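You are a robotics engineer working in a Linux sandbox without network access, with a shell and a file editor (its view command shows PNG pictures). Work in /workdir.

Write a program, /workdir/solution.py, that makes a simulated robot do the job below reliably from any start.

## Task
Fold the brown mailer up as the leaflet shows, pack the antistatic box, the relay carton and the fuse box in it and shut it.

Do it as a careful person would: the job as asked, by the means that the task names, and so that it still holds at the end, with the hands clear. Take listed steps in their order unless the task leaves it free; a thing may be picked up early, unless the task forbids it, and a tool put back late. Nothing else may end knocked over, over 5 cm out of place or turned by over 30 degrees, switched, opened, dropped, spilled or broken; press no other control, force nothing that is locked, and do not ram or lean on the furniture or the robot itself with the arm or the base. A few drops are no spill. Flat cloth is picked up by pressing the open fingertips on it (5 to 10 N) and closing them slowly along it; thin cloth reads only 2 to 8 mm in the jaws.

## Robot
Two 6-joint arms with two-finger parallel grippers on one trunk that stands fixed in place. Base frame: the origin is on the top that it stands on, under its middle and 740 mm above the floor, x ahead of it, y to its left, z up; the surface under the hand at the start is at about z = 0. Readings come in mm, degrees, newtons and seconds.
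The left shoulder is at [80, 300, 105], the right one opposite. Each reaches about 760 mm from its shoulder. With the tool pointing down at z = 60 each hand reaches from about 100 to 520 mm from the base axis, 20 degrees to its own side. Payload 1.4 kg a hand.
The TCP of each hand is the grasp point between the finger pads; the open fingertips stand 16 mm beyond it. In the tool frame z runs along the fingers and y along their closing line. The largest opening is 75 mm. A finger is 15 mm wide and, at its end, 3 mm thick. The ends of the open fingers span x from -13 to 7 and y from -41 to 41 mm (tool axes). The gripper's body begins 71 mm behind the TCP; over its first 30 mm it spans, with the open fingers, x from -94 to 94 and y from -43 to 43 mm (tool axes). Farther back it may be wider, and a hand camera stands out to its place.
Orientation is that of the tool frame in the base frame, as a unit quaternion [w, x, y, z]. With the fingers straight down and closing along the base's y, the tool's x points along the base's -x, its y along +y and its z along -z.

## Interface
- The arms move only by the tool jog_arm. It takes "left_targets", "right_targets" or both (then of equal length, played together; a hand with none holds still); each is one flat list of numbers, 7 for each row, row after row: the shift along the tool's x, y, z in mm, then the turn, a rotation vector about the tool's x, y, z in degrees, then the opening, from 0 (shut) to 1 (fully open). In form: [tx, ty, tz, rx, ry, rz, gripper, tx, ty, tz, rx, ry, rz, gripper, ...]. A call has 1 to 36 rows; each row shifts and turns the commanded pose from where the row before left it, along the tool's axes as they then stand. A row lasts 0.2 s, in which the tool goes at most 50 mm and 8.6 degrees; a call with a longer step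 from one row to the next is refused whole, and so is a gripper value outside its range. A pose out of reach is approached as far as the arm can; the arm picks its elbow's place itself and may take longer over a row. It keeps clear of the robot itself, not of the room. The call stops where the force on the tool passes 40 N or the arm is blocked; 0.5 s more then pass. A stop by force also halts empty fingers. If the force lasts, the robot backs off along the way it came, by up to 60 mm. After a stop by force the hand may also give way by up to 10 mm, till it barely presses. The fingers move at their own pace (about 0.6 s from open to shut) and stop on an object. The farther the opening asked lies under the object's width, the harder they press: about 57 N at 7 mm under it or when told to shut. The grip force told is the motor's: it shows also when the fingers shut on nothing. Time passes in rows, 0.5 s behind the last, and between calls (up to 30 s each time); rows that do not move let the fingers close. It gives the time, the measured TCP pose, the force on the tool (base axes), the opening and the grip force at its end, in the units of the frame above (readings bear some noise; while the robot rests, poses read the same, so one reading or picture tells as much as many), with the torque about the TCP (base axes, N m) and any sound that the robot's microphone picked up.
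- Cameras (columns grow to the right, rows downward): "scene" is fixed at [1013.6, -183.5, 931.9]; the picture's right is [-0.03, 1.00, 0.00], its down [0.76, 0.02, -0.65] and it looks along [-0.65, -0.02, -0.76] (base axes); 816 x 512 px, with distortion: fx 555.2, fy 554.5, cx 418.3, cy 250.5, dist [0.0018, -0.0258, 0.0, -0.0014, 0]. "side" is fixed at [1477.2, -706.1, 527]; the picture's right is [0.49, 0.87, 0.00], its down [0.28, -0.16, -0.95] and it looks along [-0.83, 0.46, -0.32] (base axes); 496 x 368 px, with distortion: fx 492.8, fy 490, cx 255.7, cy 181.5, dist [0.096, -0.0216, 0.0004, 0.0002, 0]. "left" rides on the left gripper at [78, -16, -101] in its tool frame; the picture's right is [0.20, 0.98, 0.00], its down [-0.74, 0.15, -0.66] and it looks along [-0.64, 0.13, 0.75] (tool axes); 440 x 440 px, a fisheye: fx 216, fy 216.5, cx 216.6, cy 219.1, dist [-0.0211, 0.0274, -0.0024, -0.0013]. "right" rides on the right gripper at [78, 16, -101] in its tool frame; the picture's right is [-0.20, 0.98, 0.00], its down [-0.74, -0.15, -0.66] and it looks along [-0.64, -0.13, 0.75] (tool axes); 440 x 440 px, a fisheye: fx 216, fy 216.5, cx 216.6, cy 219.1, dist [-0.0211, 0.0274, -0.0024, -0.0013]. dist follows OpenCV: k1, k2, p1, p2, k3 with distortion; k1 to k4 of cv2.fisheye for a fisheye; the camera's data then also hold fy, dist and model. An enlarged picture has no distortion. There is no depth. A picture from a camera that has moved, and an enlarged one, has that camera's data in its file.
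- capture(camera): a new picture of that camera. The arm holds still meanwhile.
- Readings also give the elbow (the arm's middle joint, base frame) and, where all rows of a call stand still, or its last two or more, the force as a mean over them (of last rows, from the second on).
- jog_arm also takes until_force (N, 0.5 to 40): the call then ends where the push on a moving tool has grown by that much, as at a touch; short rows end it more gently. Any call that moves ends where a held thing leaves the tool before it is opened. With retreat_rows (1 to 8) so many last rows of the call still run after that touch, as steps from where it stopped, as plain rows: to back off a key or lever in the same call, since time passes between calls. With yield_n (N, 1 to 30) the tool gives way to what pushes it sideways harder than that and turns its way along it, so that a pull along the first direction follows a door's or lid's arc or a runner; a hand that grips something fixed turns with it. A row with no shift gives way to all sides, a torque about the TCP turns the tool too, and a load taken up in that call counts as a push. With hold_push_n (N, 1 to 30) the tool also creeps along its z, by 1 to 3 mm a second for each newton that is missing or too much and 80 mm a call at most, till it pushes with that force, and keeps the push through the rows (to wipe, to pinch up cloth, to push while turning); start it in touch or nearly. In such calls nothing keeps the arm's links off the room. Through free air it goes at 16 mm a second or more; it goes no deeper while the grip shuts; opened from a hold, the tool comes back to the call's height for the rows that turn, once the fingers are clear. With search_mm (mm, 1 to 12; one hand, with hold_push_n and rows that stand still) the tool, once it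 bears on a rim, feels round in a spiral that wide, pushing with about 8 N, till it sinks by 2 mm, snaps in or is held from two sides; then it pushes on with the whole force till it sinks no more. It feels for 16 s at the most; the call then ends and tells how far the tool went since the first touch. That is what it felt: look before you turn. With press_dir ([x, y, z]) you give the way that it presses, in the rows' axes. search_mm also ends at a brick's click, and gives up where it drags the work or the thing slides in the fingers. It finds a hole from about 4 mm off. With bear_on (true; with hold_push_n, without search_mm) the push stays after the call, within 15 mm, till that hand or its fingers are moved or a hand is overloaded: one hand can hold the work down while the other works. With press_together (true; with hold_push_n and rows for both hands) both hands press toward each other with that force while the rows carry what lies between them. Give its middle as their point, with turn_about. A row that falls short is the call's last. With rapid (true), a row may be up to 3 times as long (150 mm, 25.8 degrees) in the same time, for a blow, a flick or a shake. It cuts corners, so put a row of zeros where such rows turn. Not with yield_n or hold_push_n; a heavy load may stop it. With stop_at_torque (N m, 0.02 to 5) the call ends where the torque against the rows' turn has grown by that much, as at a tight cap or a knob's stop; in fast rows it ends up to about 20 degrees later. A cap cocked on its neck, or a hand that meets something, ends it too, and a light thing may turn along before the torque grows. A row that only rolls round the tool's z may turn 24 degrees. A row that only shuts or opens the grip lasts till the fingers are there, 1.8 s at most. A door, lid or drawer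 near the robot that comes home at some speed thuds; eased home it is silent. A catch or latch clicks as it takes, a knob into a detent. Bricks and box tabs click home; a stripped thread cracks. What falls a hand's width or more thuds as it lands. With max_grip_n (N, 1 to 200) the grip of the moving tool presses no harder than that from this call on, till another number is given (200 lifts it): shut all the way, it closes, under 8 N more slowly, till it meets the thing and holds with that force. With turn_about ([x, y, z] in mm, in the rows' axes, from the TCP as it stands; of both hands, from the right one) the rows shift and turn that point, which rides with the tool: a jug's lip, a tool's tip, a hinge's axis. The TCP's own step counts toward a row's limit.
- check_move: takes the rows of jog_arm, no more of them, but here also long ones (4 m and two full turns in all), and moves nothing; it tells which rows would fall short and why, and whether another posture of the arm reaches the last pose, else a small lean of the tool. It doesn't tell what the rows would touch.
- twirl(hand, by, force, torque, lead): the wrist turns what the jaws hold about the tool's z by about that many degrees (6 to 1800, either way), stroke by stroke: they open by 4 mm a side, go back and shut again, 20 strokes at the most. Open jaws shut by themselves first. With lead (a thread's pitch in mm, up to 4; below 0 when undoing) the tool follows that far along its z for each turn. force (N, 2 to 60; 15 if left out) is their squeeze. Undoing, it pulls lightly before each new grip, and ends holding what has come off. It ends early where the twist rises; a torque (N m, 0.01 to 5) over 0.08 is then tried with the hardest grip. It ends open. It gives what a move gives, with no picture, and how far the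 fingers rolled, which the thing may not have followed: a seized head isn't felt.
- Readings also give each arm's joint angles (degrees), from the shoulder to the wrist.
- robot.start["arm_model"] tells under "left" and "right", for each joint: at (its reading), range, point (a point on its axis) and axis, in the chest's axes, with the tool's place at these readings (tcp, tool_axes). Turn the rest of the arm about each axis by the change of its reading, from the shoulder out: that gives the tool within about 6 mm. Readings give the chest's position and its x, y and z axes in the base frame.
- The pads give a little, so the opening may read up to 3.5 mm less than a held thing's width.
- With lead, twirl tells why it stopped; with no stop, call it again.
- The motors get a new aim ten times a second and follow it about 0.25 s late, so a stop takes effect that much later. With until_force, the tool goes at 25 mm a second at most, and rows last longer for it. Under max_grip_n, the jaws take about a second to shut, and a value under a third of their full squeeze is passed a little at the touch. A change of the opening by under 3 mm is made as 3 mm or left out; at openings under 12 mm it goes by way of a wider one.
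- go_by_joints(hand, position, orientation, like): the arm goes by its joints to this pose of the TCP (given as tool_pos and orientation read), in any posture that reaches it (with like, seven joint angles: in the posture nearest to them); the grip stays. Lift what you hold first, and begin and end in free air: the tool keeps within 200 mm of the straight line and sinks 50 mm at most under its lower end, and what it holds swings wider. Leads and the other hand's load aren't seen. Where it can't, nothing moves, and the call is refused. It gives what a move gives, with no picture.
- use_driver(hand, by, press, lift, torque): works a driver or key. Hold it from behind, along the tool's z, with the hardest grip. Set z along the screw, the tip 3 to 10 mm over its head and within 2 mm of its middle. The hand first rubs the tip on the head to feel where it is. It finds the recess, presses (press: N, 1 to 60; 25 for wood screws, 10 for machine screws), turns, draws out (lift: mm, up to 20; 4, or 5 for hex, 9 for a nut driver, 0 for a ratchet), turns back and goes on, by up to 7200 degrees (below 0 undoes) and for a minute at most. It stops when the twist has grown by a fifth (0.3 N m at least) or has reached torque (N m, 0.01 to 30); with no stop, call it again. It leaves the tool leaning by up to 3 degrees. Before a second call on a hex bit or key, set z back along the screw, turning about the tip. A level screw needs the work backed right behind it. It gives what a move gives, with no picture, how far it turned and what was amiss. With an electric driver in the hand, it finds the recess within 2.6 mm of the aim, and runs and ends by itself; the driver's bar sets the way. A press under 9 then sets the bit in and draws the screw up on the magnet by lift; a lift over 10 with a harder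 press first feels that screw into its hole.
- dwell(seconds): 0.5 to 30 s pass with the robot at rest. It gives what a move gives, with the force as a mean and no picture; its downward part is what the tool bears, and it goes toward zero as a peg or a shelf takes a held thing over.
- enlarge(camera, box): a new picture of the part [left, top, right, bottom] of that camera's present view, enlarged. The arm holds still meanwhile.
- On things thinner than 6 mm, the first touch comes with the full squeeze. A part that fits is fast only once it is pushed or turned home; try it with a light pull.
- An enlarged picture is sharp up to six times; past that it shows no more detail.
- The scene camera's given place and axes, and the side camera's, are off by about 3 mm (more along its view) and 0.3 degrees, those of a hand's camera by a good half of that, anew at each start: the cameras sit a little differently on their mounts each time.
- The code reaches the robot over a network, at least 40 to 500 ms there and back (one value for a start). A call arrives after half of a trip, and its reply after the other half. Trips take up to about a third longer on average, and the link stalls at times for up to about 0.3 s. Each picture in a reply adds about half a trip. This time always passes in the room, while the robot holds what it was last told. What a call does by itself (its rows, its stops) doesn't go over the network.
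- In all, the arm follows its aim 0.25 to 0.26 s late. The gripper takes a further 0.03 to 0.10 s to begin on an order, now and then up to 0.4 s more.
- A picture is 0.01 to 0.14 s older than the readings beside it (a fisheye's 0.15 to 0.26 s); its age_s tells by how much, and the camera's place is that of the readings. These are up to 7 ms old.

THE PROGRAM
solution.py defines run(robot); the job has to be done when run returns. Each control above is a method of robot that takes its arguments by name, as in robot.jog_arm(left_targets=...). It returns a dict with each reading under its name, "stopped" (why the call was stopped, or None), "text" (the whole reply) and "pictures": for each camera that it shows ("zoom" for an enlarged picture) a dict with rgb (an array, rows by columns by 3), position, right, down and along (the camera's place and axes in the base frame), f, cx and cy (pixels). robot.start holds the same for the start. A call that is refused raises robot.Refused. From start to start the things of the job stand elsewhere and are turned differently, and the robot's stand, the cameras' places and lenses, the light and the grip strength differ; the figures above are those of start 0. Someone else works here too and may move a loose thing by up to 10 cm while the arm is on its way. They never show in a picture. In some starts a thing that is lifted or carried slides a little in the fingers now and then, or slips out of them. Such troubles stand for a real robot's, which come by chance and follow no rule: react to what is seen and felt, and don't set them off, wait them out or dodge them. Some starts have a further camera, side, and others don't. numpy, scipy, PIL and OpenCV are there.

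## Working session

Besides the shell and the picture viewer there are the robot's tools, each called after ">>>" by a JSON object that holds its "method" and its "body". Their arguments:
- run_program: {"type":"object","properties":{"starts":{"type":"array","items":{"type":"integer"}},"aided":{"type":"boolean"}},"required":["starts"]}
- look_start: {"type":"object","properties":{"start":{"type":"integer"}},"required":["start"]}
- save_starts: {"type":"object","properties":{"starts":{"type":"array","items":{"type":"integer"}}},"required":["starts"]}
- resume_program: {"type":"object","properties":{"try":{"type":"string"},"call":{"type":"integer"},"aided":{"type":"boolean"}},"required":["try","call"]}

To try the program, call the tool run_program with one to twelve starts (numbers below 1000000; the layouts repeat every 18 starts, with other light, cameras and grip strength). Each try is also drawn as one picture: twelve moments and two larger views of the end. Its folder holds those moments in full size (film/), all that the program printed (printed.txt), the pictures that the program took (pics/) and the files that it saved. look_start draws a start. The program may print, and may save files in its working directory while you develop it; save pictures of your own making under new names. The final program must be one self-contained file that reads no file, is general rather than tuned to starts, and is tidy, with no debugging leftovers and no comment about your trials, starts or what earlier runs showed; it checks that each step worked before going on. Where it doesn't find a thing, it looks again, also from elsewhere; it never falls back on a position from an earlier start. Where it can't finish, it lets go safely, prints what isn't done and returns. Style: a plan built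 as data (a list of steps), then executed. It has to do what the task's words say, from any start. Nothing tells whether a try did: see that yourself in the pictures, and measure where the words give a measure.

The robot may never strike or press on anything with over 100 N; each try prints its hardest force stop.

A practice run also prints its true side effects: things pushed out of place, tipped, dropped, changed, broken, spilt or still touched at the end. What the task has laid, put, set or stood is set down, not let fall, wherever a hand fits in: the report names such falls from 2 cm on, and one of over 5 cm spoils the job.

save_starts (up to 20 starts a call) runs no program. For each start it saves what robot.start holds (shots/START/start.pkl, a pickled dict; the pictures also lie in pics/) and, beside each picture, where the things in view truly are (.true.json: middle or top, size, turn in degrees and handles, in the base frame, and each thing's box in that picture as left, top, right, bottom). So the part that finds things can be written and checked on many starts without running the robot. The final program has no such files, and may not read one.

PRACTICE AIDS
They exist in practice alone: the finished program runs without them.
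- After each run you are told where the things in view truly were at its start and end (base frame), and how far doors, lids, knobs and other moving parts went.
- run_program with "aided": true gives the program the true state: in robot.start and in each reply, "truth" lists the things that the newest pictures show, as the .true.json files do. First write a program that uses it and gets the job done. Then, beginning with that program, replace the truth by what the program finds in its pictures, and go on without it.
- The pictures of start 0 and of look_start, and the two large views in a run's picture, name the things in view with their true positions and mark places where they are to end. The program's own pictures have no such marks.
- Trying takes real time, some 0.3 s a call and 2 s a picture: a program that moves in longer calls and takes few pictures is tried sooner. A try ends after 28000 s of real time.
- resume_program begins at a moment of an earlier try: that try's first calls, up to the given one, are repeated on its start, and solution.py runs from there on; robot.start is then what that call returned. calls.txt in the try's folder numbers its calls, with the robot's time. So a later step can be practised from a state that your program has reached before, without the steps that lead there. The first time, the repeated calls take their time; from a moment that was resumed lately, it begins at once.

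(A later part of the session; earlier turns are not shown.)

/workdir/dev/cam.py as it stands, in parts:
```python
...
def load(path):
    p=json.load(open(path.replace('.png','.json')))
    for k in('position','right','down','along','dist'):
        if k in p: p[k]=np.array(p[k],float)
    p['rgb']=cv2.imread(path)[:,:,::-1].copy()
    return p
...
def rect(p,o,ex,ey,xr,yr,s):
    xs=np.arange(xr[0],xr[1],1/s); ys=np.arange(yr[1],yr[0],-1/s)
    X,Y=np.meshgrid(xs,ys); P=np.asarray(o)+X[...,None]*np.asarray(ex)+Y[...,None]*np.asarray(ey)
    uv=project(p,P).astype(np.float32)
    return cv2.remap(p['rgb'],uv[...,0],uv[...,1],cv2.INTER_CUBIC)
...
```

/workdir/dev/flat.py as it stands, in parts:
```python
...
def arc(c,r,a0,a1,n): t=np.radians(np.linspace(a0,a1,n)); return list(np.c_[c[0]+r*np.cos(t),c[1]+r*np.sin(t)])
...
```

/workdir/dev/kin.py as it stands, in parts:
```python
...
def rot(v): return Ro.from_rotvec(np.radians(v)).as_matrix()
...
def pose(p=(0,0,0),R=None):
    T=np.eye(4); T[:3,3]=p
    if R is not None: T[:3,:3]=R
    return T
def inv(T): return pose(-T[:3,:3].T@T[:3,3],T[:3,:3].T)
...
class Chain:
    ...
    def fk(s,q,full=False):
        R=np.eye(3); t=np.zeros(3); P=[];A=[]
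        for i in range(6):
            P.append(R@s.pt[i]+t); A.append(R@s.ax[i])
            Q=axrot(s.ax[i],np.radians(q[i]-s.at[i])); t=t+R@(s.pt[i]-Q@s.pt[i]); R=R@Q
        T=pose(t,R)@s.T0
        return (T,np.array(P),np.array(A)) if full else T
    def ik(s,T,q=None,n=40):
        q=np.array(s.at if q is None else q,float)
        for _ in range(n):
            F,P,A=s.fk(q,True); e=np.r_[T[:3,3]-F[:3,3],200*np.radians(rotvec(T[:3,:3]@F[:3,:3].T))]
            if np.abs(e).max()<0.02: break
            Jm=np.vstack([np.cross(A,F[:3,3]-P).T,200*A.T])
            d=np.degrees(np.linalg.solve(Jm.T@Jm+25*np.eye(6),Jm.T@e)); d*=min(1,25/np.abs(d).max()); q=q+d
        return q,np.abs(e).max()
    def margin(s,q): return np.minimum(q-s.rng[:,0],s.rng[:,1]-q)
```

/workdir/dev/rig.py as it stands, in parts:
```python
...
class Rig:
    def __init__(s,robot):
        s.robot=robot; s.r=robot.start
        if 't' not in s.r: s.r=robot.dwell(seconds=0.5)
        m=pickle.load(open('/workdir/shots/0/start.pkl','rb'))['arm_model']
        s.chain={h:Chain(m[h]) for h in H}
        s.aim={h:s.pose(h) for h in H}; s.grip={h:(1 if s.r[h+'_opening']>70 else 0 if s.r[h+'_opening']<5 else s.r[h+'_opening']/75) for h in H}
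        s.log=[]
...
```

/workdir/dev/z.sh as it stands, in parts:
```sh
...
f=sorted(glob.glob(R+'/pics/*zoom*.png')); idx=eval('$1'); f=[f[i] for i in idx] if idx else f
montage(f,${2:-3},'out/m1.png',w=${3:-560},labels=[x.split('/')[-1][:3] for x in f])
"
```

```bash
cd /workdir; ls runs | tail -3; for d in $(ls runs | tail -3); do grep -E '^(start|end)' runs/$d/out.txt; done; cat runs/$(ls runs | tail -1)/out.txt | cut -c1-900
```

```text
014_start0
014_start1
014_start2
start 1798073396.8821852
end 1798073424.1776514
start 1798073395.319994
end 1798073423.4731374
start 1798073396.4573495
end 1798073424.2532825
start 1798073396.4573495
140 1798073396.8288095 {'stopped': None, 'text': 'every row is in reach', 'every row is in reach': ''}
100 1798073397.2375436 {'stopped': None, 'text': 'left hand would fall short: row 1 (row 1: the arm would meet the other arm; short by 4.0 mm and 1.0 degrees; another posture of the arm reaches the last pose)', 'left hand would fall short': 'row 1 (row 1: the arm would meet the other arm; short by 4.0 mm and 1.0 degrees; another posture of the arm reaches the last pose)'}
80 1798073397.6765199 {'stopped': None, 'text': 'left hand would fall short: row 1 (row 1: the arm would meet the other arm; short by 14.0 mm and 2.0 degrees; another posture of the arm reaches the last pose)\nright hand would fall short: row 1 (row 1: the arm would meet the other arm; short by 13.0 mm and 2.0 degrees; another posture of the arm reaches the last pose)', 'left hand would fall short': 'row 1 (row 1: the arm would meet the other arm; short by 14.0 mm and 2.0 degrees; another posture of the arm reaches the last pose)', 'right hand would fall short': 'row 1 (row 1: the arm would meet the other arm; short by 13.0 mm and 2.0 degrees; another posture of the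 arm reaches the last pose)'}
60 1798073398.2048013 {'stopped': None, 'text': 'left hand would fall short: row 1 (row 1: the arm would meet the other arm; short by 33.0 mm and 4.0 degrees; another posture of the arm reaches the last pose)\nright hand would fall short: row 1 (row 1: the arm would meet the other arm; short by 33.0 mm and 4.0 degrees; another posture of the arm reaches the last pose)', 'left hand would fall short': 'row 1 (row 1: the arm would meet the other arm; short by 33.0 mm and 4.0 degrees; another posture of the arm reaches the last pose)', 'right hand would fall short': 'row 1 (row 1: the arm would meet the other arm; short by 33.0 mm and 4.0 degrees; another posture of the arm reaches the last pose)'}
[100, 100, 80] every row is in reach
[100, 50, 80] every row is in reach
[100, 0, 80] every row is in reach
end 1798073424.2532825
```

```bash
cd /workdir
cat > dev/model.py <<'E'
import numpy as np, cv2, pickle
from kin import *
from flat import arc
np.set_printoptions(suppress=True,precision=1,linewidth=200)
AM=pickle.load(open('/workdir/shots/0/start.pkl','rb'))['arm_model']; CH={h:Chain(AM[h]) for h in('left','right')}
def mir(p): p=np.array(p,float); return np.vstack([p,p[::-1]*[-1,1]])
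def miry(p): p=np.array(p,float); return np.vstack([p,p[::-1]*[1,-1]])
PAN={'base':(None,None,None,mir([(108.3,-66.6),(108.3,66.6)])),
 'front':('base',(0,-66.6),(0,-1),mir([*arc((0,-134),11,90,0,3),(105,-134),(105,-66.6)])),
 'back':('base',(0,66.6),(0,1),mir([(105,66.6),(105,134.6)])),
 'lid':('back',(0,134.6),(0,1),mir([(97,134.6),(97,263.5)])),
 'tuck':('lid',(0,263.5),(0,1),mir([(92.8,263.5),*arc((70.8,303.5),22,0,90,4)]))}
for s,k in((1,'+'),(-1,'-')):
    m=np.array([s,1])
    PAN['outer'+k]=('base',(108.3*s,0),(s,0),miry([(108.3,68),(176.3,68)])*m)
    PAN['top'+k]=('outer'+k,(176.3*s,0),(s,0),miry([(176.3,63.6),(183,63.6)])*m)
    PAN['inner'+k]=('top'+k,(183*s,0),(s,0),miry([(183,63.6),(248,60)])*m)
    PAN['fear'+k]=('front',(105*s,0),(s,0),np.array([(105,-69.5),(105,-132.5),(142,-130),(166,-117),(166,-70)])*m)
    PAN['bear'+k]=('back',(105*s,0),(s,0),np.array([(105,69.5),(105,132.5),(142,130),(166,117),(166,70)])*m)
    PAN['wing'+k]=('lid',(97*s,0),(s,0),np.array([(97,135),(112,140),(124,148),(140,165),(155.4,190),(155.4,236),(97,257)])*m)
def frame(n,A):
    par,h,d,_=PAN[n]
    if par is None: return np.eye(4)
    p=np.array([*h,1.5]); R=rot(np.cross([*d,0],[0,0,1])*A.get(n,0)); return frame(par,A)@pose(p-R@p,R)
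def tf(T,P): return np.asarray(P,float)@T[:3,:3].T+T[:3,3]
def _pts(poly,step=7):
    lo,hi=poly.min(0),poly.max(0); X,Y=np.meshgrid(np.arange(lo[0],hi[0],step),np.arange(lo[1],hi[1],step)); P=np.c_[X.ravel(),Y.ravel()]
    P=[p for p in P if cv2.pointPolygonTest(poly.astype(np.float32),tuple(map(float,p)),False)>=0]
    for a,b in zip(poly,np.roll(poly,-1,0)): P+=list(np.linspace(a,b,int(np.linalg.norm(b-a)/3)+2))
    P=np.array(P); return np.c_[P,np.full(len(P),1.5)]
PTS={n:_pts(PAN[n][3]) for n in PAN}
from scipy.spatial import ConvexHull
class Hull:
    def __init__(s,V):
        s.V=np.array(V,float); h=ConvexHull(s.V); s.E=np.unique(np.round(h.equations,5),axis=0); s.F=h.simplices
        ed={tuple(sorted((f[i],f[(i+1)%3]))) for f in s.F for i in range(3)}
        s.P=np.vstack([np.linspace(s.V[a],s.V[b],int(np.linalg.norm(s.V[a]-s.V[b])/14)+2) for a,b in ed])
    def d(s,P): return (P@s.E[:,:3].T+s.E[:,3]).max(1)
def boxv(lo,hi): return [(x,y,z) for x in(lo[0],hi[0]) for y in(lo[1],hi[1]) for z in(lo[2],hi[2])]
def cyl(a,b,r):
    a,b=np.array(a,float),np.array(b,float); z=(b-a)/np.linalg.norm(b-a); x=np.cross(z,[.3,.5,.8]); x/=np.linalg.norm(x); y=np.cross(z,x)
    return [c+r*(np.cos(t)*x+np.sin(t)*y) for c in(a,b) for t in np.arange(8)*np.pi/4]
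FT=Hull([(x,y,z) for xs,z,t in(((-4,7),16,3),((-27,7),-10,7)) for x in xs for y in(0,t)])
FU=Hull([(x,y,z) for xs,z,t in(((-27,7),-10,7),((-45,7),-30,14),((-68,7),-47,21),((-93,7),-56,24),((-93,7),-66,28)) for x in xs for y in(0,t)])
RAIL=Hull(boxv((-95,-43,-90),(7,43,-66))); MOT=Hull(cyl((-44,0,-90),(-44,0,-145),31))
CAM={h:Hull(boxv((72,s*18-15,-124),(100,s*18+15,-94))+boxv((-20,-12,-140),(-15,12,-125))) for h,s in(('left',-1),('right',1))}
def _link(h):
    c=CH[h]; p=c.pt; a=c.ax
    return [(Hull(cyl(p[4]-a[4]*75,p[4]+a[4]*50,33)),4),(Hull(cyl(p[3]-a[3]*42,p[3]+a[3]*42,33)),3),(Hull(cyl(p[2]+[60,0,50],p[3],30)),3),(Hull(cyl(p[2]-a[2]*45,p[2]+a[2]*45,38)),2),(Hull(cyl(p[1],p[2],32)),2),(Hull(cyl(p[0]*[1,1,0],p[0]*[1,1,0]+[0,0,140],52)),0)]
LINK={h:_link(h) for h in CH}
def parts(h,q,op):
    c=CH[h]; T=c.fk(q); fl=np.diag([1.,-1,1,1]); o=pose((0,op/2,0))
    L=[('tipP',FT,T@o),('tipM',FT,T@fl@o),('finger',FU,T@o),('finger',FU,T@fl@o),('rail',RAIL,T),('motor',MOT,T),('cam',CAM[h],T)]
    for i,(H,k) in enumerate(LINK[h]):
        qq=c.at.copy(); qq[:k]=q[:k]; L.append((('wrist','pitch','fore','elbow','upper','foot')[i],H,c.fk(qq)@inv(c.T0)))
    return L
MAST=[('mast',Hull(cyl((0,0,0),(0,0,60),50)),np.eye(4)),('pole',Hull(cyl((0,0,0),(0,0,700),20)),np.eye(4))]
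def sd(L,P,skip=()):
    best=(1e9,'')
    for n,H,T in L:
        if n in skip: continue
        d=H.d(tf(np.linalg.inv(T),P)).min()
        if d<best[0]: best=(d,n)
    return best
def cloud(L,skip=()): return np.vstack([tf(T,H.P) for n,H,T in L if n not in skip])
def gap(L1,L2):
    a=sd(L1,cloud(L2)); b=sd(L2,cloud(L1)); return round(min(a[0],b[0])),a[1]+'/'+b[1]
def card(L,M,A,skip=('tipP','tipM'),names=None):
    r=[(*sd(L,tf(M@frame(n,A),PTS[n]),skip+('foot',)),n) for n in names or PAN]; d,a,b=min(r); return round(d-1.5),a+'/'+b
def floor(L): d,n=min((tf(T,H.V)[:,2].min(),n) for n,H,T in L if n not in('tipP','tipM','foot','finger')); return round(d),n
def solve(h,T,q=None):
    c=CH[h]; best=None
    d=T[:2,3]-c.pt[0][:2]; az=-np.degrees(np.arctan2(d[1],d[0]))
    for q0 in([] if q is None else [q])+[np.r_[az,c.at[1:4],90,0],np.r_[az,c.at[1:3],30,90,0]]:
        s,e=c.ik(T,q0); s=(s-c.at+180)%360-180+c.at; m=c.margin(s).min()-e
        if best is None or m>best[1]: best=(s,m)
        if m>0: break
    return best
def draw(Ls,M,A,views=((90,20),(0,20),(0,89)),c=None,s=1.0,size=(420,380),text=''):
    c=M[:3,3]+[-40,0,70] if c is None else np.array(c); ims=[]
    for az,el in views:
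        R=rot([0,0,az])@rot([0,-el,0]); u,v,w=R[:,1],-R[:,2],R[:,0]; F=[]
        for n in PAN:
            P=tf(M@frame(n,A),np.c_[PAN[n][3],np.full(len(PAN[n][3]),1.5)]); F.append((P,(110,160,210),True))
        for k,L in enumerate(Ls):
            for n,H,T in L:
                V=tf(T,H.V)
                for f in H.F: F.append((V[f],((150,110,90),(90,140,90),(150,150,150))[min(k,2)],False))
        W,Hh=size; im=np.full((Hh,W,3),255,np.uint8); zb=np.full((Hh,W),-1e9); X,Y=np.meshgrid(np.arange(W),np.arange(Hh))
        for P,col,edge in F:
            Q=np.c_[(P-c)@u*s+W/2,(P-c)@v*s+Hh/2,(P-c)@w*s]; N=np.cross(Q-Q[0],np.roll(Q,-1,0)-Q[0]).sum(0)
            if abs(N[2])<1e-3: continue
            x0,y0=np.clip(Q[:,:2].min(0).astype(int),0,(W,Hh)); x1,y1=np.clip(Q[:,:2].max(0).astype(int)+2,0,(W,Hh))
            if x1<=x0 or y1<=y0: continue
            m=np.zeros((y1-y0,x1-x0),np.uint8); pp=np.round(Q[:,:2]-[x0,y0]).astype(np.int32); cv2.fillPoly(m,[pp],1)
            if edge: cv2.polylines(m,[pp],True,2)
            sl=np.s_[y0:y1,x0:x1]; z=np.clip(Q[0,2]-(N[0]*(X[sl]-Q[0,0])+N[1]*(Y[sl]-Q[0,1]))/N[2],Q[:,2].min(),Q[:,2].max()); ok=(m>0)&(z>zb[sl]); zb[sl][ok]=z[ok]
            sh=0.55+0.45*abs(N@[.3,-.5,.8])/np.linalg.norm(N); im[sl][ok]=np.array(col)*sh; im[sl][ok&(m==2)]=(20,40,60)
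        ims.append(im)
    o=np.hstack(ims); cv2.putText(o,text,(4,14),0,0.5,(0,0,200),1); return o
def axes(z,x):
    z=np.array(z,float); z/=np.linalg.norm(z); x=np.array(x,float); x=x-(x@z)*z; x/=np.linalg.norm(x); return np.c_[x,np.cross(z,x),z]
def place(x,y,yaw): return pose((x,y,0),rot([0,0,yaw]))
sin=lambda a:np.sin(np.radians(a)); cos=lambda a:np.cos(np.radians(a))
E
cat > /tmp/s1.py <<'E'
import sys; sys.path.insert(0,'/workdir/dev')
from model import *
import itertools
h='left'
res=[]
for (x,y,yaw) in [(385,0,90),(385,-60,90),(385,-60,100),(385,-60,110),(385,-60,120),(360,-100,105),(385,0,110)]:
  M=place(x,y,yaw)
  for gam,sg in itertools.product((-30,-15,0,15,30,45),(1,-1)):
    G=pose((125,205,1.5),axes((-cos(gam),-sin(gam),0),(0,sg,0)))
    row=[]; q=None
    for th in range(0,166,15):
        best=(-99,None)
        for w in ((45,) if th==0 else range(-30,76,15)):
            T=M@frame('wing+',{'back':th,'wing+':w})@G; s,m=solve(h,T,q)
            if m>best[0]:
                L=parts(h,s,3)
                if floor(L)[0]>8: best=(m,w,s)
        row.append(f"{best[0]:3.0f}/{best[1]}"); q=best[2] if best[1] is not None else q
        if best[0]<-5: break
    if len(row)>7: print((x,y,yaw),gam,sg,' '.join(row),flush=True)
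E
time timeout 500 python /tmp/s1.py
```

```text
(385, 0, 90) 15 1   7/45  37/75  39/45  30/30  19/15  18/15  13/0  13/0  13/0   3/0 -22/-15
(385, 0, 90) 15 -1  -3/45   5/45   3/15  15/15  15/0  16/0  26/-15  35/-30  37/-30  34/-30  32/-30  23/-30
(385, 0, 90) 30 1  -1/45  39/75  39/60  34/30  32/15  31/15  24/0  25/0   9/0  -5/-15  -4/-15 -15/-15
(385, -60, 90) 0 -1   5/45   7/30   6/30  15/15   8/15  14/0  15/-15  26/-15  34/-30  41/-30  37/-30  33/-30
(385, -60, 90) 15 1  11/45  40/75  40/45  35/45  26/30  17/15  13/15  11/15 -17/0
(385, -60, 90) 15 -1   3/45  17/45  17/30  21/30  27/15  27/0  29/-15  37/-30  45/-30  39/-30  35/-30  31/-30
(385, -60, 90) 30 1   4/45  46/75  45/60  44/45  40/30  27/15  28/15  13/15   6/0   7/0 -19/-15
(385, -60, 90) 45 1   2/45  42/75  44/60  45/45  36/30  29/30  25/15   9/15  10/0 -10/-15
(385, -60, 100) 0 -1  12/45  22/60  24/45  23/30  17/30  17/15  16/0  24/0  27/-15  36/-30  46/-30  40/-30
(385, -60, 100) 15 1  12/45  42/75  47/60  43/45  32/45  20/30  14/30  -5/30
(385, -60, 100) 15 -1  13/45  32/60  31/45  31/45  36/30  31/15  30/0  33/-15  42/-30  47/-30  39/-30  33/-30
(385, -60, 100) 30 1  11/45  37/75  39/60  37/60  40/45  27/30  28/30   9/15  18/15  -2/15  -7/0
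(385, -60, 100) 45 1  15/45  28/75  35/75  37/60  32/45  25/45  26/30  12/15  10/15  -1/0  -9/0
(385, -60, 110) 0 -1  21/45  39/60  35/60  36/45  24/45  19/30  17/15  15/0  21/-30  28/-30  35/-30  42/-30
(385, -60, 110) 15 1  19/45  30/75  35/75  36/60  32/60  23/45  14/45 -10/30
(385, -60, 110) 15 -1  28/45  45/60  43/60  41/45  42/45  34/30  31/15  29/0  36/-30  43/-30  47/-30  38/-30
(385, -60, 110) 30 1  12/45  22/75  30/75  28/60  33/60  26/45  26/45  15/30  13/30 -11/15
(385, -60, 120) 0 -1  35/45  50/60  50/60  47/60  35/45  20/30  20/30  17/-30  20/-30  23/-30  26/-30  30/-30
(385, -60, 120) 15 1   9/45  16/75  22/75  30/75  24/75  26/60  14/60  -7/45
(385, -60, 120) 15 -1  45/45  57/60  57/60  53/60  45/60  35/45  32/30  30/-30  33/-30  36/-30  39/-30  43/-30
(360, -100, 105) 0 -1  24/45  38/60  35/60  39/45  25/30  20/30  20/15  18/0  24/-30  31/-30  38/-30  44/-30
(360, -100, 105) 15 1  22/45  30/75  34/75  35/60  32/60  24/45  14/45 -20/30
(360, -100, 105) 15 -1  30/45  46/60  42/60  43/45  43/45  35/30  33/15  32/0  38/-30  46/-30  48/-30  38/-30
(360, -100, 105) 30 1  14/45  22/75  30/75  28/60  33/60  25/45  28/45  11/30  12/30 -20/15
(360, -100, 105) 45 1  -4/45  13/75  22/75  25/75  28/60  20/60  24/45  14/30  11/30   7/15 -14/0
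(385, 0, 110) 0 -1  10/45  32/60  27/60  31/45  21/30  10/15  13/15  12/0  18/0  25/-30  33/-30  40/-30
(385, 0, 110) 15 1   9/45  36/75  39/60  37/60  33/45  24/45  13/30   6/30 -20/15
(385, 0, 110) 15 -1  16/45  40/75  38/60  35/45  33/45  25/30  22/15  28/0  32/-30  41/-30  40/-30  33/-30
(385, 0, 110) 30 1  12/45  26/75  34/75  38/60  34/45  29/45  28/30  16/30  16/15   7/15  -8/0
real	0m26.432s
user	0m26.381s
sys	0m0.096s
```

```bash
cd /workdir; cat > /tmp/v.py <<'E'
import sys; sys.path.insert(0,'/workdir/dev')
from cam import *; from model import *; from flat import OUT
import glob
ims=[]
xr=(-520,620); yr=(-720,260); s=0.42
for k in range(18):
    p=load(f'shots/{k}/pics/000_scene.png'); im=rect(p,(0,0,0),(0,1,0),(-1,0,0),xr,yr,s)
    im=np.ascontiguousarray(im)
    f=lambda P:np.round(np.c_[(P[:,1]-xr[0])*s,(P[:,0]+yr[1])*s]).astype(np.int32)
    cv2.polylines(im,[f(tf(place(370,-70,105),np.c_[OUT,0*OUT[:,0]]))],True,(255,0,0),1)
    cv2.polylines(im,[f(tf(place(370,-70,105),np.c_[PAN['base'][3],np.zeros(4)]))],True,(255,0,0),1)
    for c in((0,0),(60,300),(60,-300)): cv2.circle(im,tuple(map(int,f(np.array([c]))[0])),int(48*s),(0,0,255),1)
    cv2.putText(im,str(k),(4,20),0,0.7,(255,255,0),2); ims.append(im)
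cv2.imwrite('out/m1.png',np.vstack([np.hstack(ims[i:i+3]) for i in(0,3,6)])[:,:,::-1])
cv2.imwrite('out/m2.png',np.vstack([np.hstack(ims[i:i+3]) for i in(9,12,15)])[:,:,::-1])
E
python /tmp/v.py
```

```text
(no output)
```

View /workdir/out/m1.png

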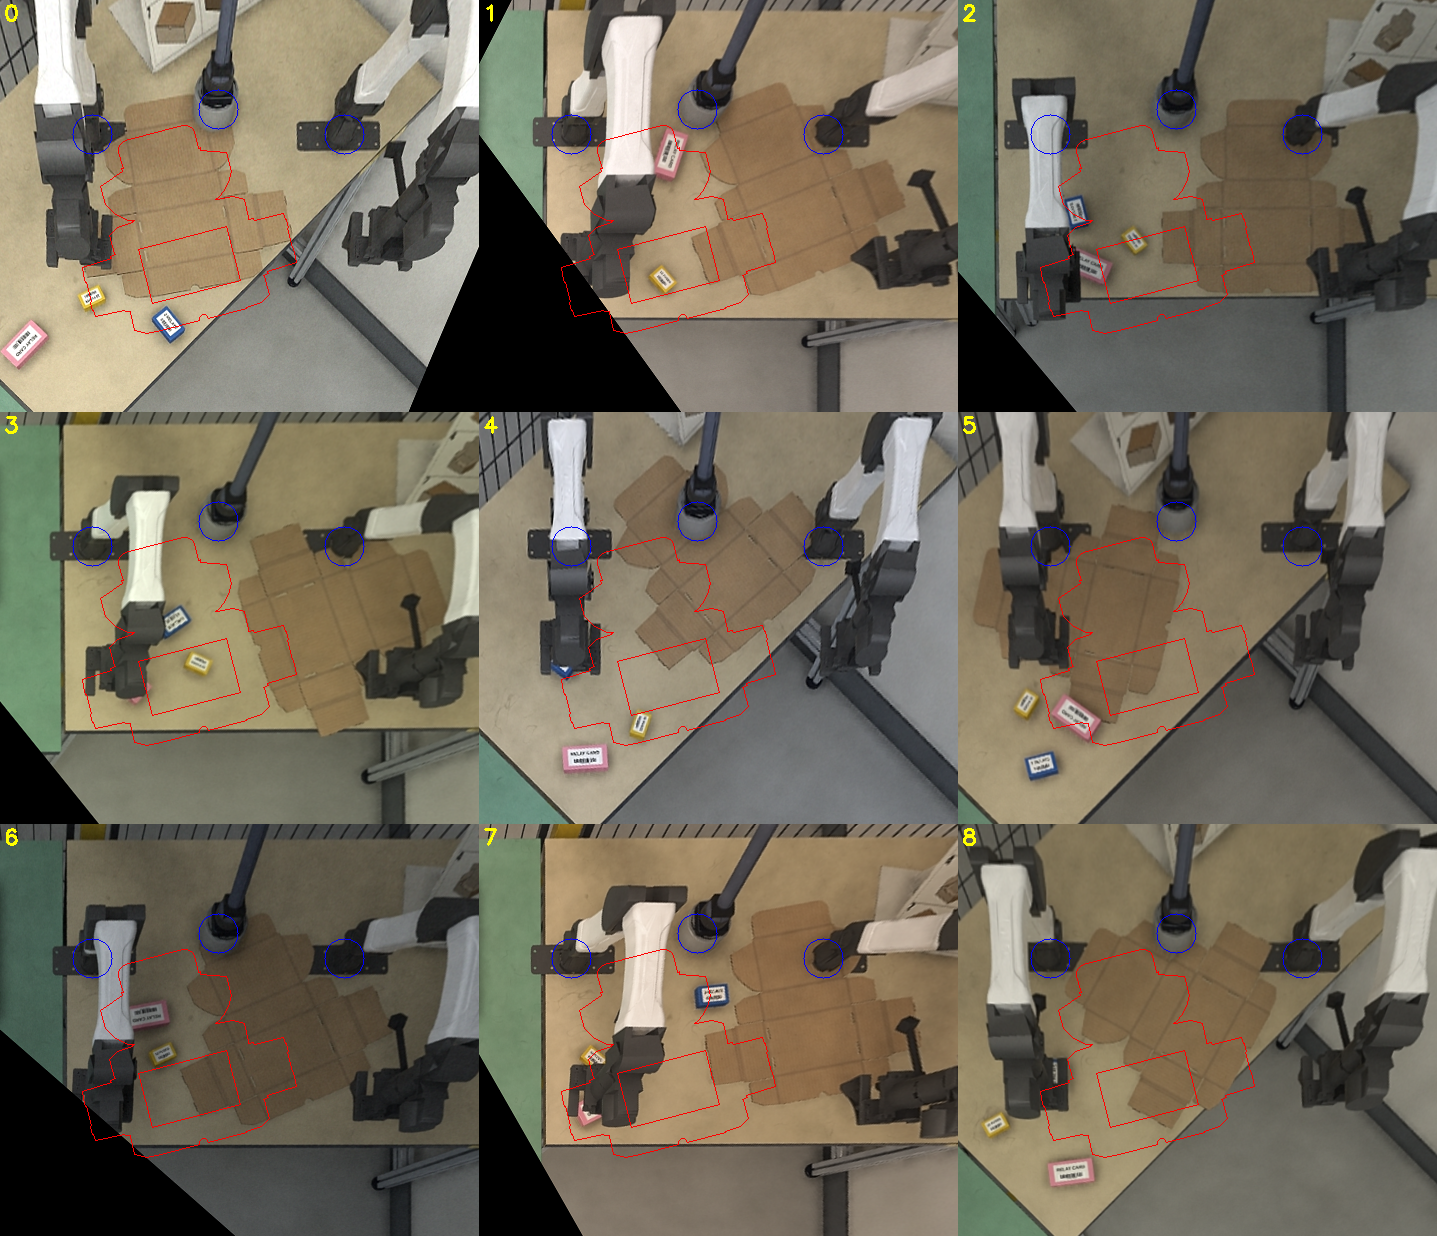

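View /workdir/out/m2.png

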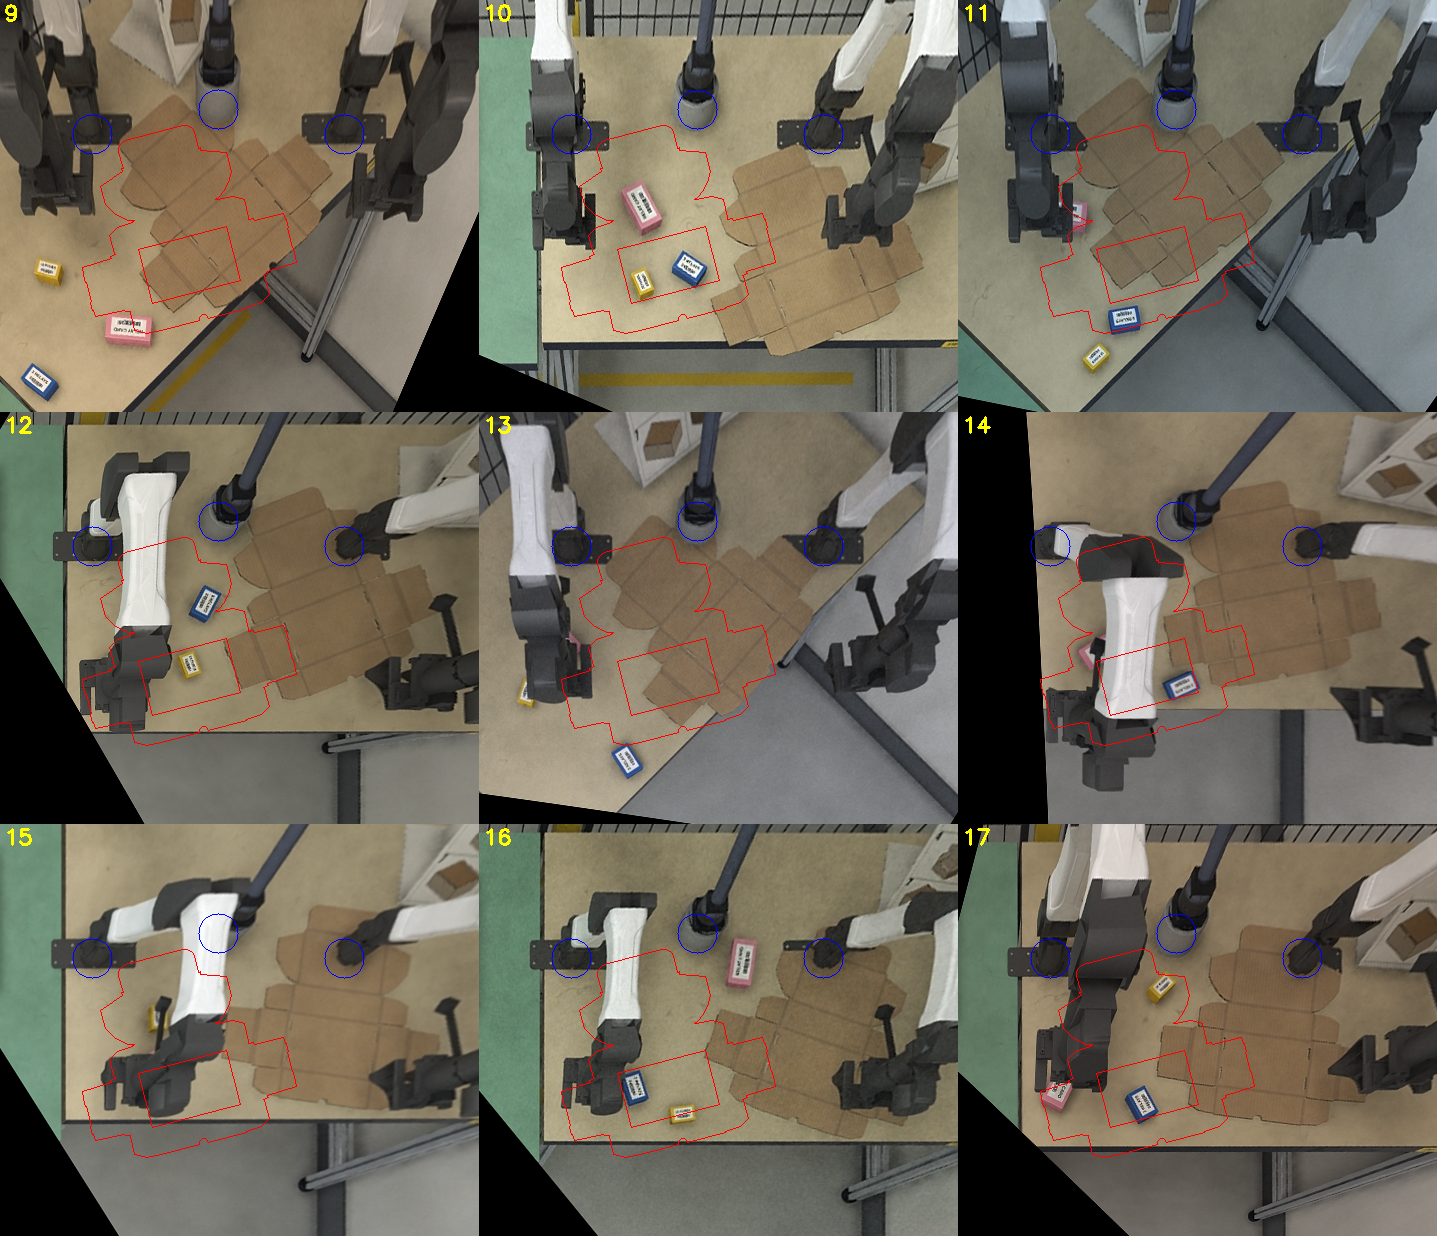

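```bash
cd /workdir
cat >> dev/model.py <<'E'
TIP=np.array([1.5,0,16.])
def lean(az,tilt,xaz):
    "tool axes: wrist lies toward azimuth az (mailer frame, from +X), tilt from upright; camera toward azimuth xaz before tilting"
    return rot(np.array([-sin(az),cos(az),0])*tilt)@axes((0,0,-1),(cos(xaz),sin(xaz),0))
def at(p,R,tip=TIP): return pose(np.asarray(p,float)-R@tip,R)
def score(h,M,T,As,op=0,other=None,q=None,skip=('tipP','tipM')):
    q,m=solve(h,M@T,q)
    if m<0: return (m,999,999,999),q,None
    L=parts(h,q,op); c=min(card(L,M,A,skip) for A in As); o=gap(L,(other or [])+MAST)
    return (round(m),c,floor(L),o),q,L
def worst(s): return min(x if np.isscalar(x) else x[0] for x in s)
E
cat > /tmp/s2.py <<'E'
import sys; sys.path.insert(0,'/workdir/dev')
from model import *
import itertools
M=place(372,-70,105)
As=[{'back':t} for t in(110,130,150,170)]
r=[]
for az,tilt,xaz in itertools.product((150,180),(25,35,45),(45,90,135,180)):
    s,q,L=score('right',M,at((-170,10,3),lean(az,tilt,xaz)),As); r.append((worst(s),az,tilt,xaz,s))
for x in sorted(r,key=lambda x:-x[0])[:8]: print(x)
s,q,Lr=score('right',M,at((-170,10,3),lean(180,35,90)),As)
gam=15; G=pose((140,205,1.5),axes((-cos(gam),-sin(gam),0),(0,-1,0))); q=None; ims=[]
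for th,w in((0,35),(30,35),(60,25),(90,5),(105,0),(120,0),(135,0),(150,0),(160,0),(120,-10),(150,-20),(170,-30)):
    A={'back':th,'wing+':w}; s,q,L=score('left',M,frame('wing+',A)@G,[A],3,Lr,q,skip=('tipP','tipM','finger')); print(th,w,s,q)
    if th in(0,90,170) and L: ims.append(draw([L,Lr,MAST],M,A,s=0.6))
cv2.imwrite('out/m1.png',np.vstack(ims))
E
time python /tmp/s2.py
```

```text
(11, 180, 35, 90, (17, (11, 'finger/bear-'), (46, 'rail'), (194, 'foot/mast')))
(11, 180, 45, 90, (11, (12, 'finger/inner-'), (31, 'rail'), (194, 'foot/mast')))
(9, 150, 35, 45, (45, (9, 'finger/bear-'), (32, 'rail'), (194, 'foot/mast')))
(9, 150, 45, 90, (43, (9, 'finger/inner-'), (33, 'rail'), (194, 'foot/mast')))
(8, 150, 25, 45, (41, (8, 'finger/bear-'), (49, 'rail'), (194, 'foot/mast')))
(8, 150, 35, 90, (44, (8, 'finger/bear-'), (47, 'rail'), (194, 'foot/mast')))
(8, 180, 25, 45, (23, (8, 'cam/wing-'), (36, 'rail'), (194, 'foot/mast')))
(7, 150, 45, 45, (43, (7, 'finger/inner-'), (14, 'rail'), (194, 'foot/mast')))
0 35 (12, (42, 'rail/wing+'), (13, 'rail'), (-17, 'rail/mast')) [ 99.8  -3.6 162.5 -26.6 124.6 -73. ]
30 35 (23, (42, 'rail/wing+'), (89, 'upper'), (39, 'rail/pole')) [ 74.9 -30.7 152.5   5.9  86.9 -65.8]
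60 25 (28, (42, 'rail/wing+'), (78, 'cam'), (86, 'rail/mast')) [ 44.7 -30.6 147.    7.3  50.6 -53. ]
90 5 (26, (42, 'rail/wing+'), (68, 'cam'), (184, 'rail/mast')) [ 28.8 -23.9 149.  -12.   41.2 -17.8]
105 0 (31, (42, 'rail/wing+'), (66, 'cam'), (179, 'rail/mast')) [ 22.1 -14.6 144.5 -14.6  35.8  -5.5]
120 0 (24, (41, 'cam/inner+'), (60, 'cam'), (161, 'cam/mast')) [ 15.7  -0.9 137.4 -16.   26.3   3.1]
135 0 (17, (34, 'cam/inner+'), (50, 'cam'), (161, 'cam/mast')) [ 11.6  12.6 131.  -19.3  19.   13.2]
150 0 (11, (27, 'cam/inner+'), (37, 'cam'), (199, 'cam/mast')) [  9.1  25.8 126.  -27.5  13.3  27.3]
160 0 (8, (21, 'rail/inner+'), (12, 'rail'), (211, 'foot/mast')) [  8.1  34.9 123.9 -39.1  10.3  41.3]
120 -10 (35, (42, 'rail/wing+'), (74, 'cam'), (152, 'cam/mast')) [ 19.4  -8.4 140.  -12.4  39.1   7.7]
150 -20 (32, (42, 'rail/wing+'), (73, 'rail'), (197, 'cam/mast')) [ 13.1  12.9 123.8   1.1  34.1  21. ]
170 -30 (33, (30, 'rail/inner+'), (44, 'rail'), (211, 'foot/mast')) [ 12.   27.7 108.7  20.   34.6  25.2]
real	0m2.723s
user	0m2.686s
sys	0m0.092s
```

View /workdir/out/m1.png

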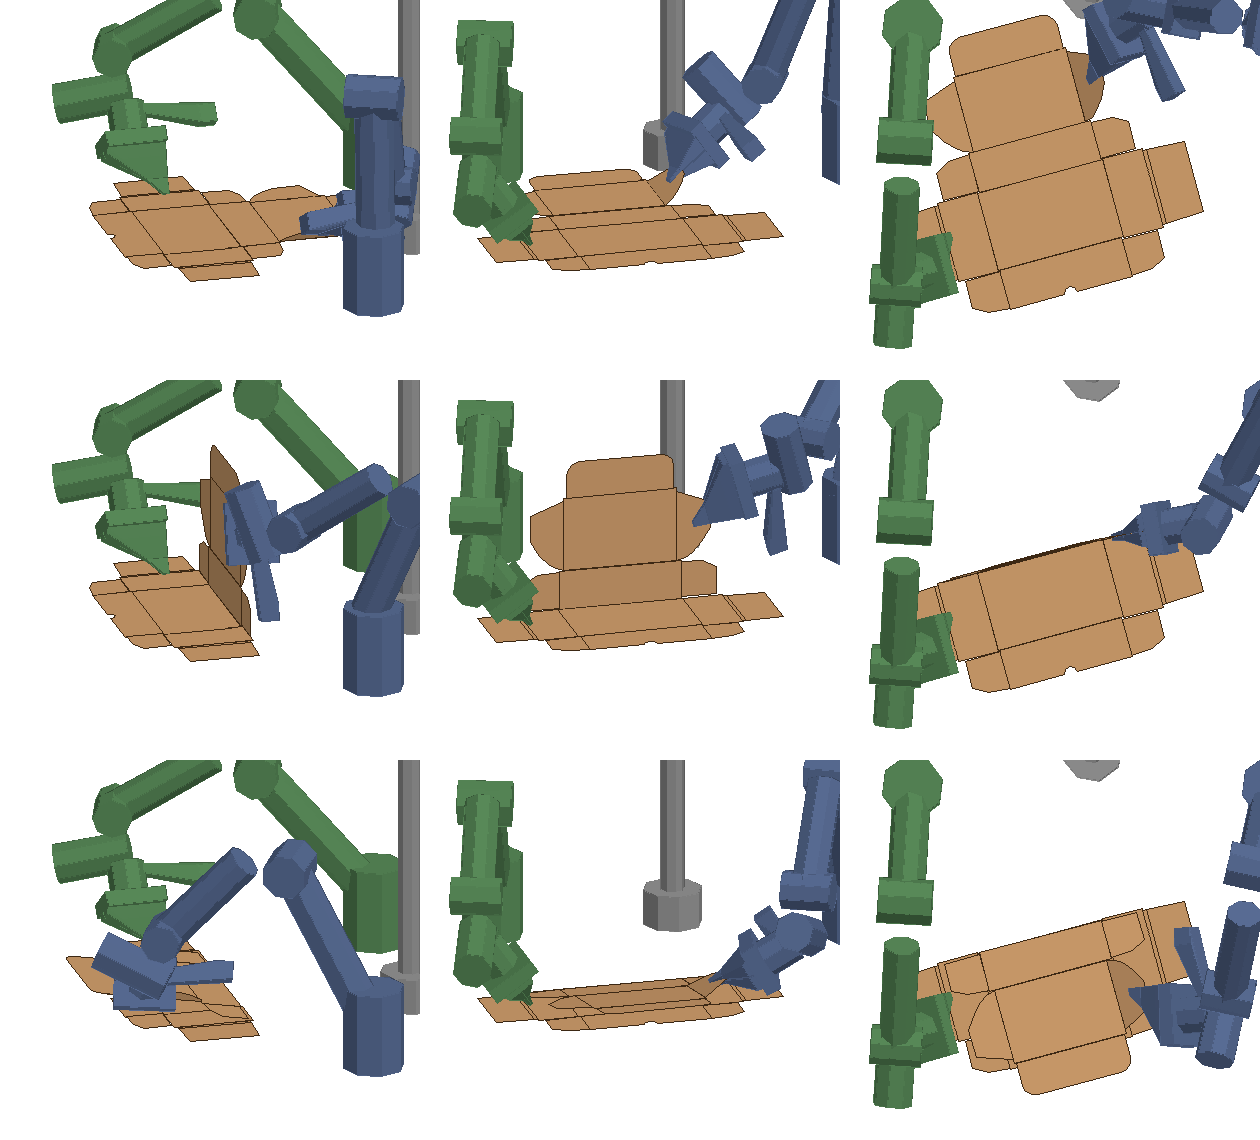

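```bash
cd /workdir; cat > /tmp/s2.py <<'E'
import sys; sys.path.insert(0,'/workdir/dev')
from model import *
import itertools
for (x,y,yaw),gam in itertools.product([(380,-60,100),(385,-60,105),(380,-90,100),(370,-100,105),(385,-80,110),(390,-40,105),(370,-110,95)],(0,8)):
    M=place(x,y,yaw); G=pose((140,200,1.5),axes((-cos(gam),-sin(gam),0),(0,-1,0))); q=None; o=[]
    for th,w in((0,38),(30,38),(60,25),(90,5),(120,-5),(150,-15),(170,-25)):
        A={'back':th,'wing+':w}; s,q,L=score('left',M,frame('wing+',A)@G,[A],3,None,q,skip=('tipP','tipM','finger')); o.append(s[0])
        if th==0:
            s0=s; s1,_,_=score('left',M,frame('wing+',A)@G@pose((0,0,-40)),[A],26,None,q,skip=('tipP','tipM','finger'))
    print((x,y,yaw),gam,o,s0[2:],s1[0],s1[3],'tuck-mast',sd(MAST,tf(M,PTS['tuck']))[0].round(),'tuck-rbase',np.linalg.norm(tf(M,np.vstack([PTS['tuck'],PTS['wing-']]))[:,:2]-[60,-300],axis=1).min().round())
E
time python /tmp/s2.py
```

```text
(380, -60, 100) 0 [3, 23, 16, 16, 24, 28, 32] ((35, 'rail'), (30, 'rail/mast')) 4 (47, 'rail/mast') tuck-mast 9.0 tuck-rbase 100.0
(380, -60, 100) 8 [4, 23, 26, 23, 23, 24, 28] ((26, 'rail'), (22, 'rail/mast')) 4 (34, 'rail/mast') tuck-mast 9.0 tuck-rbase 100.0
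(385, -60, 105) 0 [7, 22, 21, 13, 22, 33, 36] ((35, 'rail'), (16, 'rail/mast')) 7 (34, 'rail/mast') tuck-mast 32.0 tuck-rbase 84.0
(385, -60, 105) 8 [9, 23, 25, 20, 29, 28, 30] ((26, 'rail'), (6, 'finger/mast')) 9 (18, 'finger/mast') tuck-mast 32.0 tuck-rbase 84.0
(380, -90, 100) 0 [8, 25, 21, 18, 28, 32, 35] ((35, 'rail'), (18, 'rail/mast')) 7 (37, 'rail/mast') tuck-mast 31.0 tuck-rbase 72.0
(380, -90, 100) 8 [9, 26, 30, 25, 28, 28, 30] ((26, 'rail'), (8, 'finger/mast')) 8 (21, 'rail/mast') tuck-mast 31.0 tuck-rbase 72.0
(370, -100, 105) 0 [15, 25, 21, 14, 21, 32, 41] ((35, 'rail'), (-10, 'rail/mast')) 13 (3, 'finger/mast') tuck-mast 55.0 tuck-rbase 42.0
(370, -100, 105) 8 [18, 27, 25, 20, 28, 34, 35] ((26, 'rail'), (-20, 'rail/mast')) 16 (-11, 'finger/mast') tuck-mast 55.0 tuck-rbase 42.0
(385, -80, 110) 0 [17, 24, 18, 11, 18, 28, 39] ((35, 'rail'), (-9, 'rail/mast')) 14 (0, 'finger/mast') tuck-mast 72.0 tuck-rbase 60.0
(385, -80, 110) 8 [20, 27, 24, 18, 25, 36, 36] ((26, 'rail'), (-18, 'rail/mast')) 18 (-11, 'finger/mast') tuck-mast 72.0 tuck-rbase 60.0
(390, -40, 105) 0 [4, 21, 20, 12, 22, 30, 33] ((35, 'rail'), (29, 'rail/mast')) 5 (44, 'rail/mast') tuck-mast 20.0 tuck-rbase 104.0
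(390, -40, 105) 8 [5, 21, 26, 20, 25, 25, 29] ((26, 'rail'), (19, 'rail/mast')) 6 (29, 'rail/mast') tuck-mast 20.0 tuck-rbase 104.0
(370, -110, 95) 0 [8, 27, 18, 22, 27, 30, 34] ((35, 'rail'), (23, 'rail/mast')) 7 (40, 'rail/mast') tuck-mast 21.0 tuck-rbase 73.0
(370, -110, 95) 8 [8, 28, 27, 26, 25, 26, 29] ((26, 'rail'), (12, 'finger/mast')) 7 (28, 'rail/mast') tuck-mast 21.0 tuck-rbase 73.0
real	0m2.408s
user	0m2.339s
sys	0m0.129s
```

```bash
cd /workdir; cat > /tmp/s2.py <<'E'
import sys; sys.path.insert(0,'/workdir/dev')
from model import *
import itertools
for (x,y,yaw),gam,w0 in itertools.product([(385,-60,105),(380,-90,100),(380,-80,105),(385,-90,105)],(0,8),(45,55,65)):
    M=place(x,y,yaw); G=pose((140,200,1.5),axes((-cos(gam),-sin(gam),0),(0,-1,0))); q=None; o=[]
    for th,w in((0,w0),(15,w0),(30,45),(60,25)):
        A={'back':th,'wing+':w}; s,q,L=score('left',M,frame('wing+',A)@G,[A],3,None,q,skip=('tipP','tipM','finger')); o.append(s[0])
        if th==0:
            s0=s; own=gap(L[:7],[x for x in L if x[0] in('foot','upper')]); T=frame('wing+',A)@G; T[:3,3]=tf(frame('wing+',{'wing+':22}),[155,200,1.5]); s1,_,_=score('left',M,T,[A],36,None,q,skip=('tipP','tipM','finger'))
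    print((x,y,yaw),gam,w0,o,s0[2:],s1[0],s1[3],own)
E
time python /tmp/s2.py
```

```text
(385, -60, 105) 0 45 [15, 22, 31, 21] ((48, 'rail'), (16, 'rail/mast')) 10 (20, 'rail/mast') (92, 'motor/upper')
(385, -60, 105) 0 55 [27, 31, 31, 21] ((66, 'rail'), (15, 'finger/mast')) 20 (19, 'rail/mast') (115, 'finger/foot')
(385, -60, 105) 0 65 [33, 28, 31, 21] ((82, 'rail'), (20, 'rail/mast')) 29 (21, 'rail/mast') (125, 'finger/foot')
(385, -60, 105) 8 45 [17, 23, 31, 25] ((38, 'rail'), (6, 'finger/mast')) 12 (10, 'finger/mast') (98, 'motor/upper')
(385, -60, 105) 8 55 [28, 34, 31, 25] ((55, 'rail'), (6, 'finger/mast')) 21 (8, 'rail/mast') (116, 'finger/upper')
(385, -60, 105) 8 65 [38, 33, 31, 25] ((70, 'rail'), (8, 'finger/mast')) 30 (9, 'finger/mast') (125, 'finger/upper')
(380, -90, 100) 0 45 [16, 24, 27, 21] ((48, 'rail'), (18, 'rail/mast')) 11 (23, 'rail/mast') (98, 'motor/foot')
(380, -90, 100) 0 55 [27, 25, 27, 21] ((66, 'rail'), (17, 'rail/mast')) 21 (19, 'finger/mast') (119, 'finger/foot')
(380, -90, 100) 0 65 [27, 22, 27, 21] ((82, 'rail'), (20, 'finger/mast')) 27 (22, 'finger/mast') (128, 'finger/foot')
(380, -90, 100) 8 45 [17, 24, 33, 30] ((38, 'rail'), (8, 'finger/mast')) 11 (12, 'rail/mast') (100, 'motor/upper')
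(380, -90, 100) 8 55 [28, 30, 33, 30] ((55, 'rail'), (8, 'finger/mast')) 21 (9, 'finger/mast') (122, 'motor/foot')
(380, -90, 100) 8 65 [32, 27, 33, 30] ((70, 'rail'), (9, 'finger/mast')) 31 (10, 'finger/mast') (129, 'finger/foot')
(380, -80, 105) 0 45 [19, 25, 32, 21] ((48, 'rail'), (4, 'finger/mast')) 13 (11, 'rail/mast') (104, 'motor/upper')
(380, -80, 105) 0 55 [31, 33, 32, 21] ((66, 'rail'), (7, 'finger/mast')) 23 (10, 'finger/mast') (125, 'finger/foot')
(380, -80, 105) 0 65 [35, 30, 32, 21] ((82, 'rail'), (18, 'rail/mast')) 33 (9, 'finger/mast') (133, 'finger/foot')
(380, -80, 105) 8 45 [21, 26, 33, 25] ((38, 'rail'), (-4, 'finger/mast')) 15 (0, 'rail/mast') (113, 'motor/upper')
(380, -80, 105) 8 55 [32, 37, 33, 25] ((55, 'rail'), (-3, 'rail/mast')) 25 (1, 'rail/mast') (125, 'finger/foot')
(380, -80, 105) 8 65 [39, 35, 33, 25] ((70, 'rail'), (8, 'rail/mast')) 34 (0, 'finger/mast') (133, 'finger/foot')
(385, -90, 105) 0 45 [21, 26, 34, 22] ((48, 'rail'), (5, 'rail/mast')) 15 (8, 'rail/mast') (110, 'motor/upper')
(385, -90, 105) 0 55 [33, 33, 34, 22] ((66, 'rail'), (7, 'rail/mast')) 25 (9, 'rail/mast') (131, 'finger/foot')
(385, -90, 105) 0 65 [34, 30, 34, 22] ((82, 'rail'), (18, 'rail/mast')) 35 (7, 'finger/mast') (140, 'finger/foot')
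(385, -90, 105) 8 45 [23, 28, 35, 27] ((38, 'rail'), (-6, 'rail/mast')) 17 (-2, 'rail/mast') (120, 'motor/upper')
(385, -90, 105) 8 55 [34, 37, 35, 27] ((55, 'rail'), (-4, 'rail/mast')) 27 (-1, 'rail/mast') (131, 'finger/foot')
(385, -90, 105) 8 65 [38, 34, 35, 27] ((70, 'rail'), (9, 'rail/mast')) 36 (-1, 'rail/mast') (140, 'finger/foot')
real	0m2.290s
user	0m2.448s
sys	0m0.036s
```

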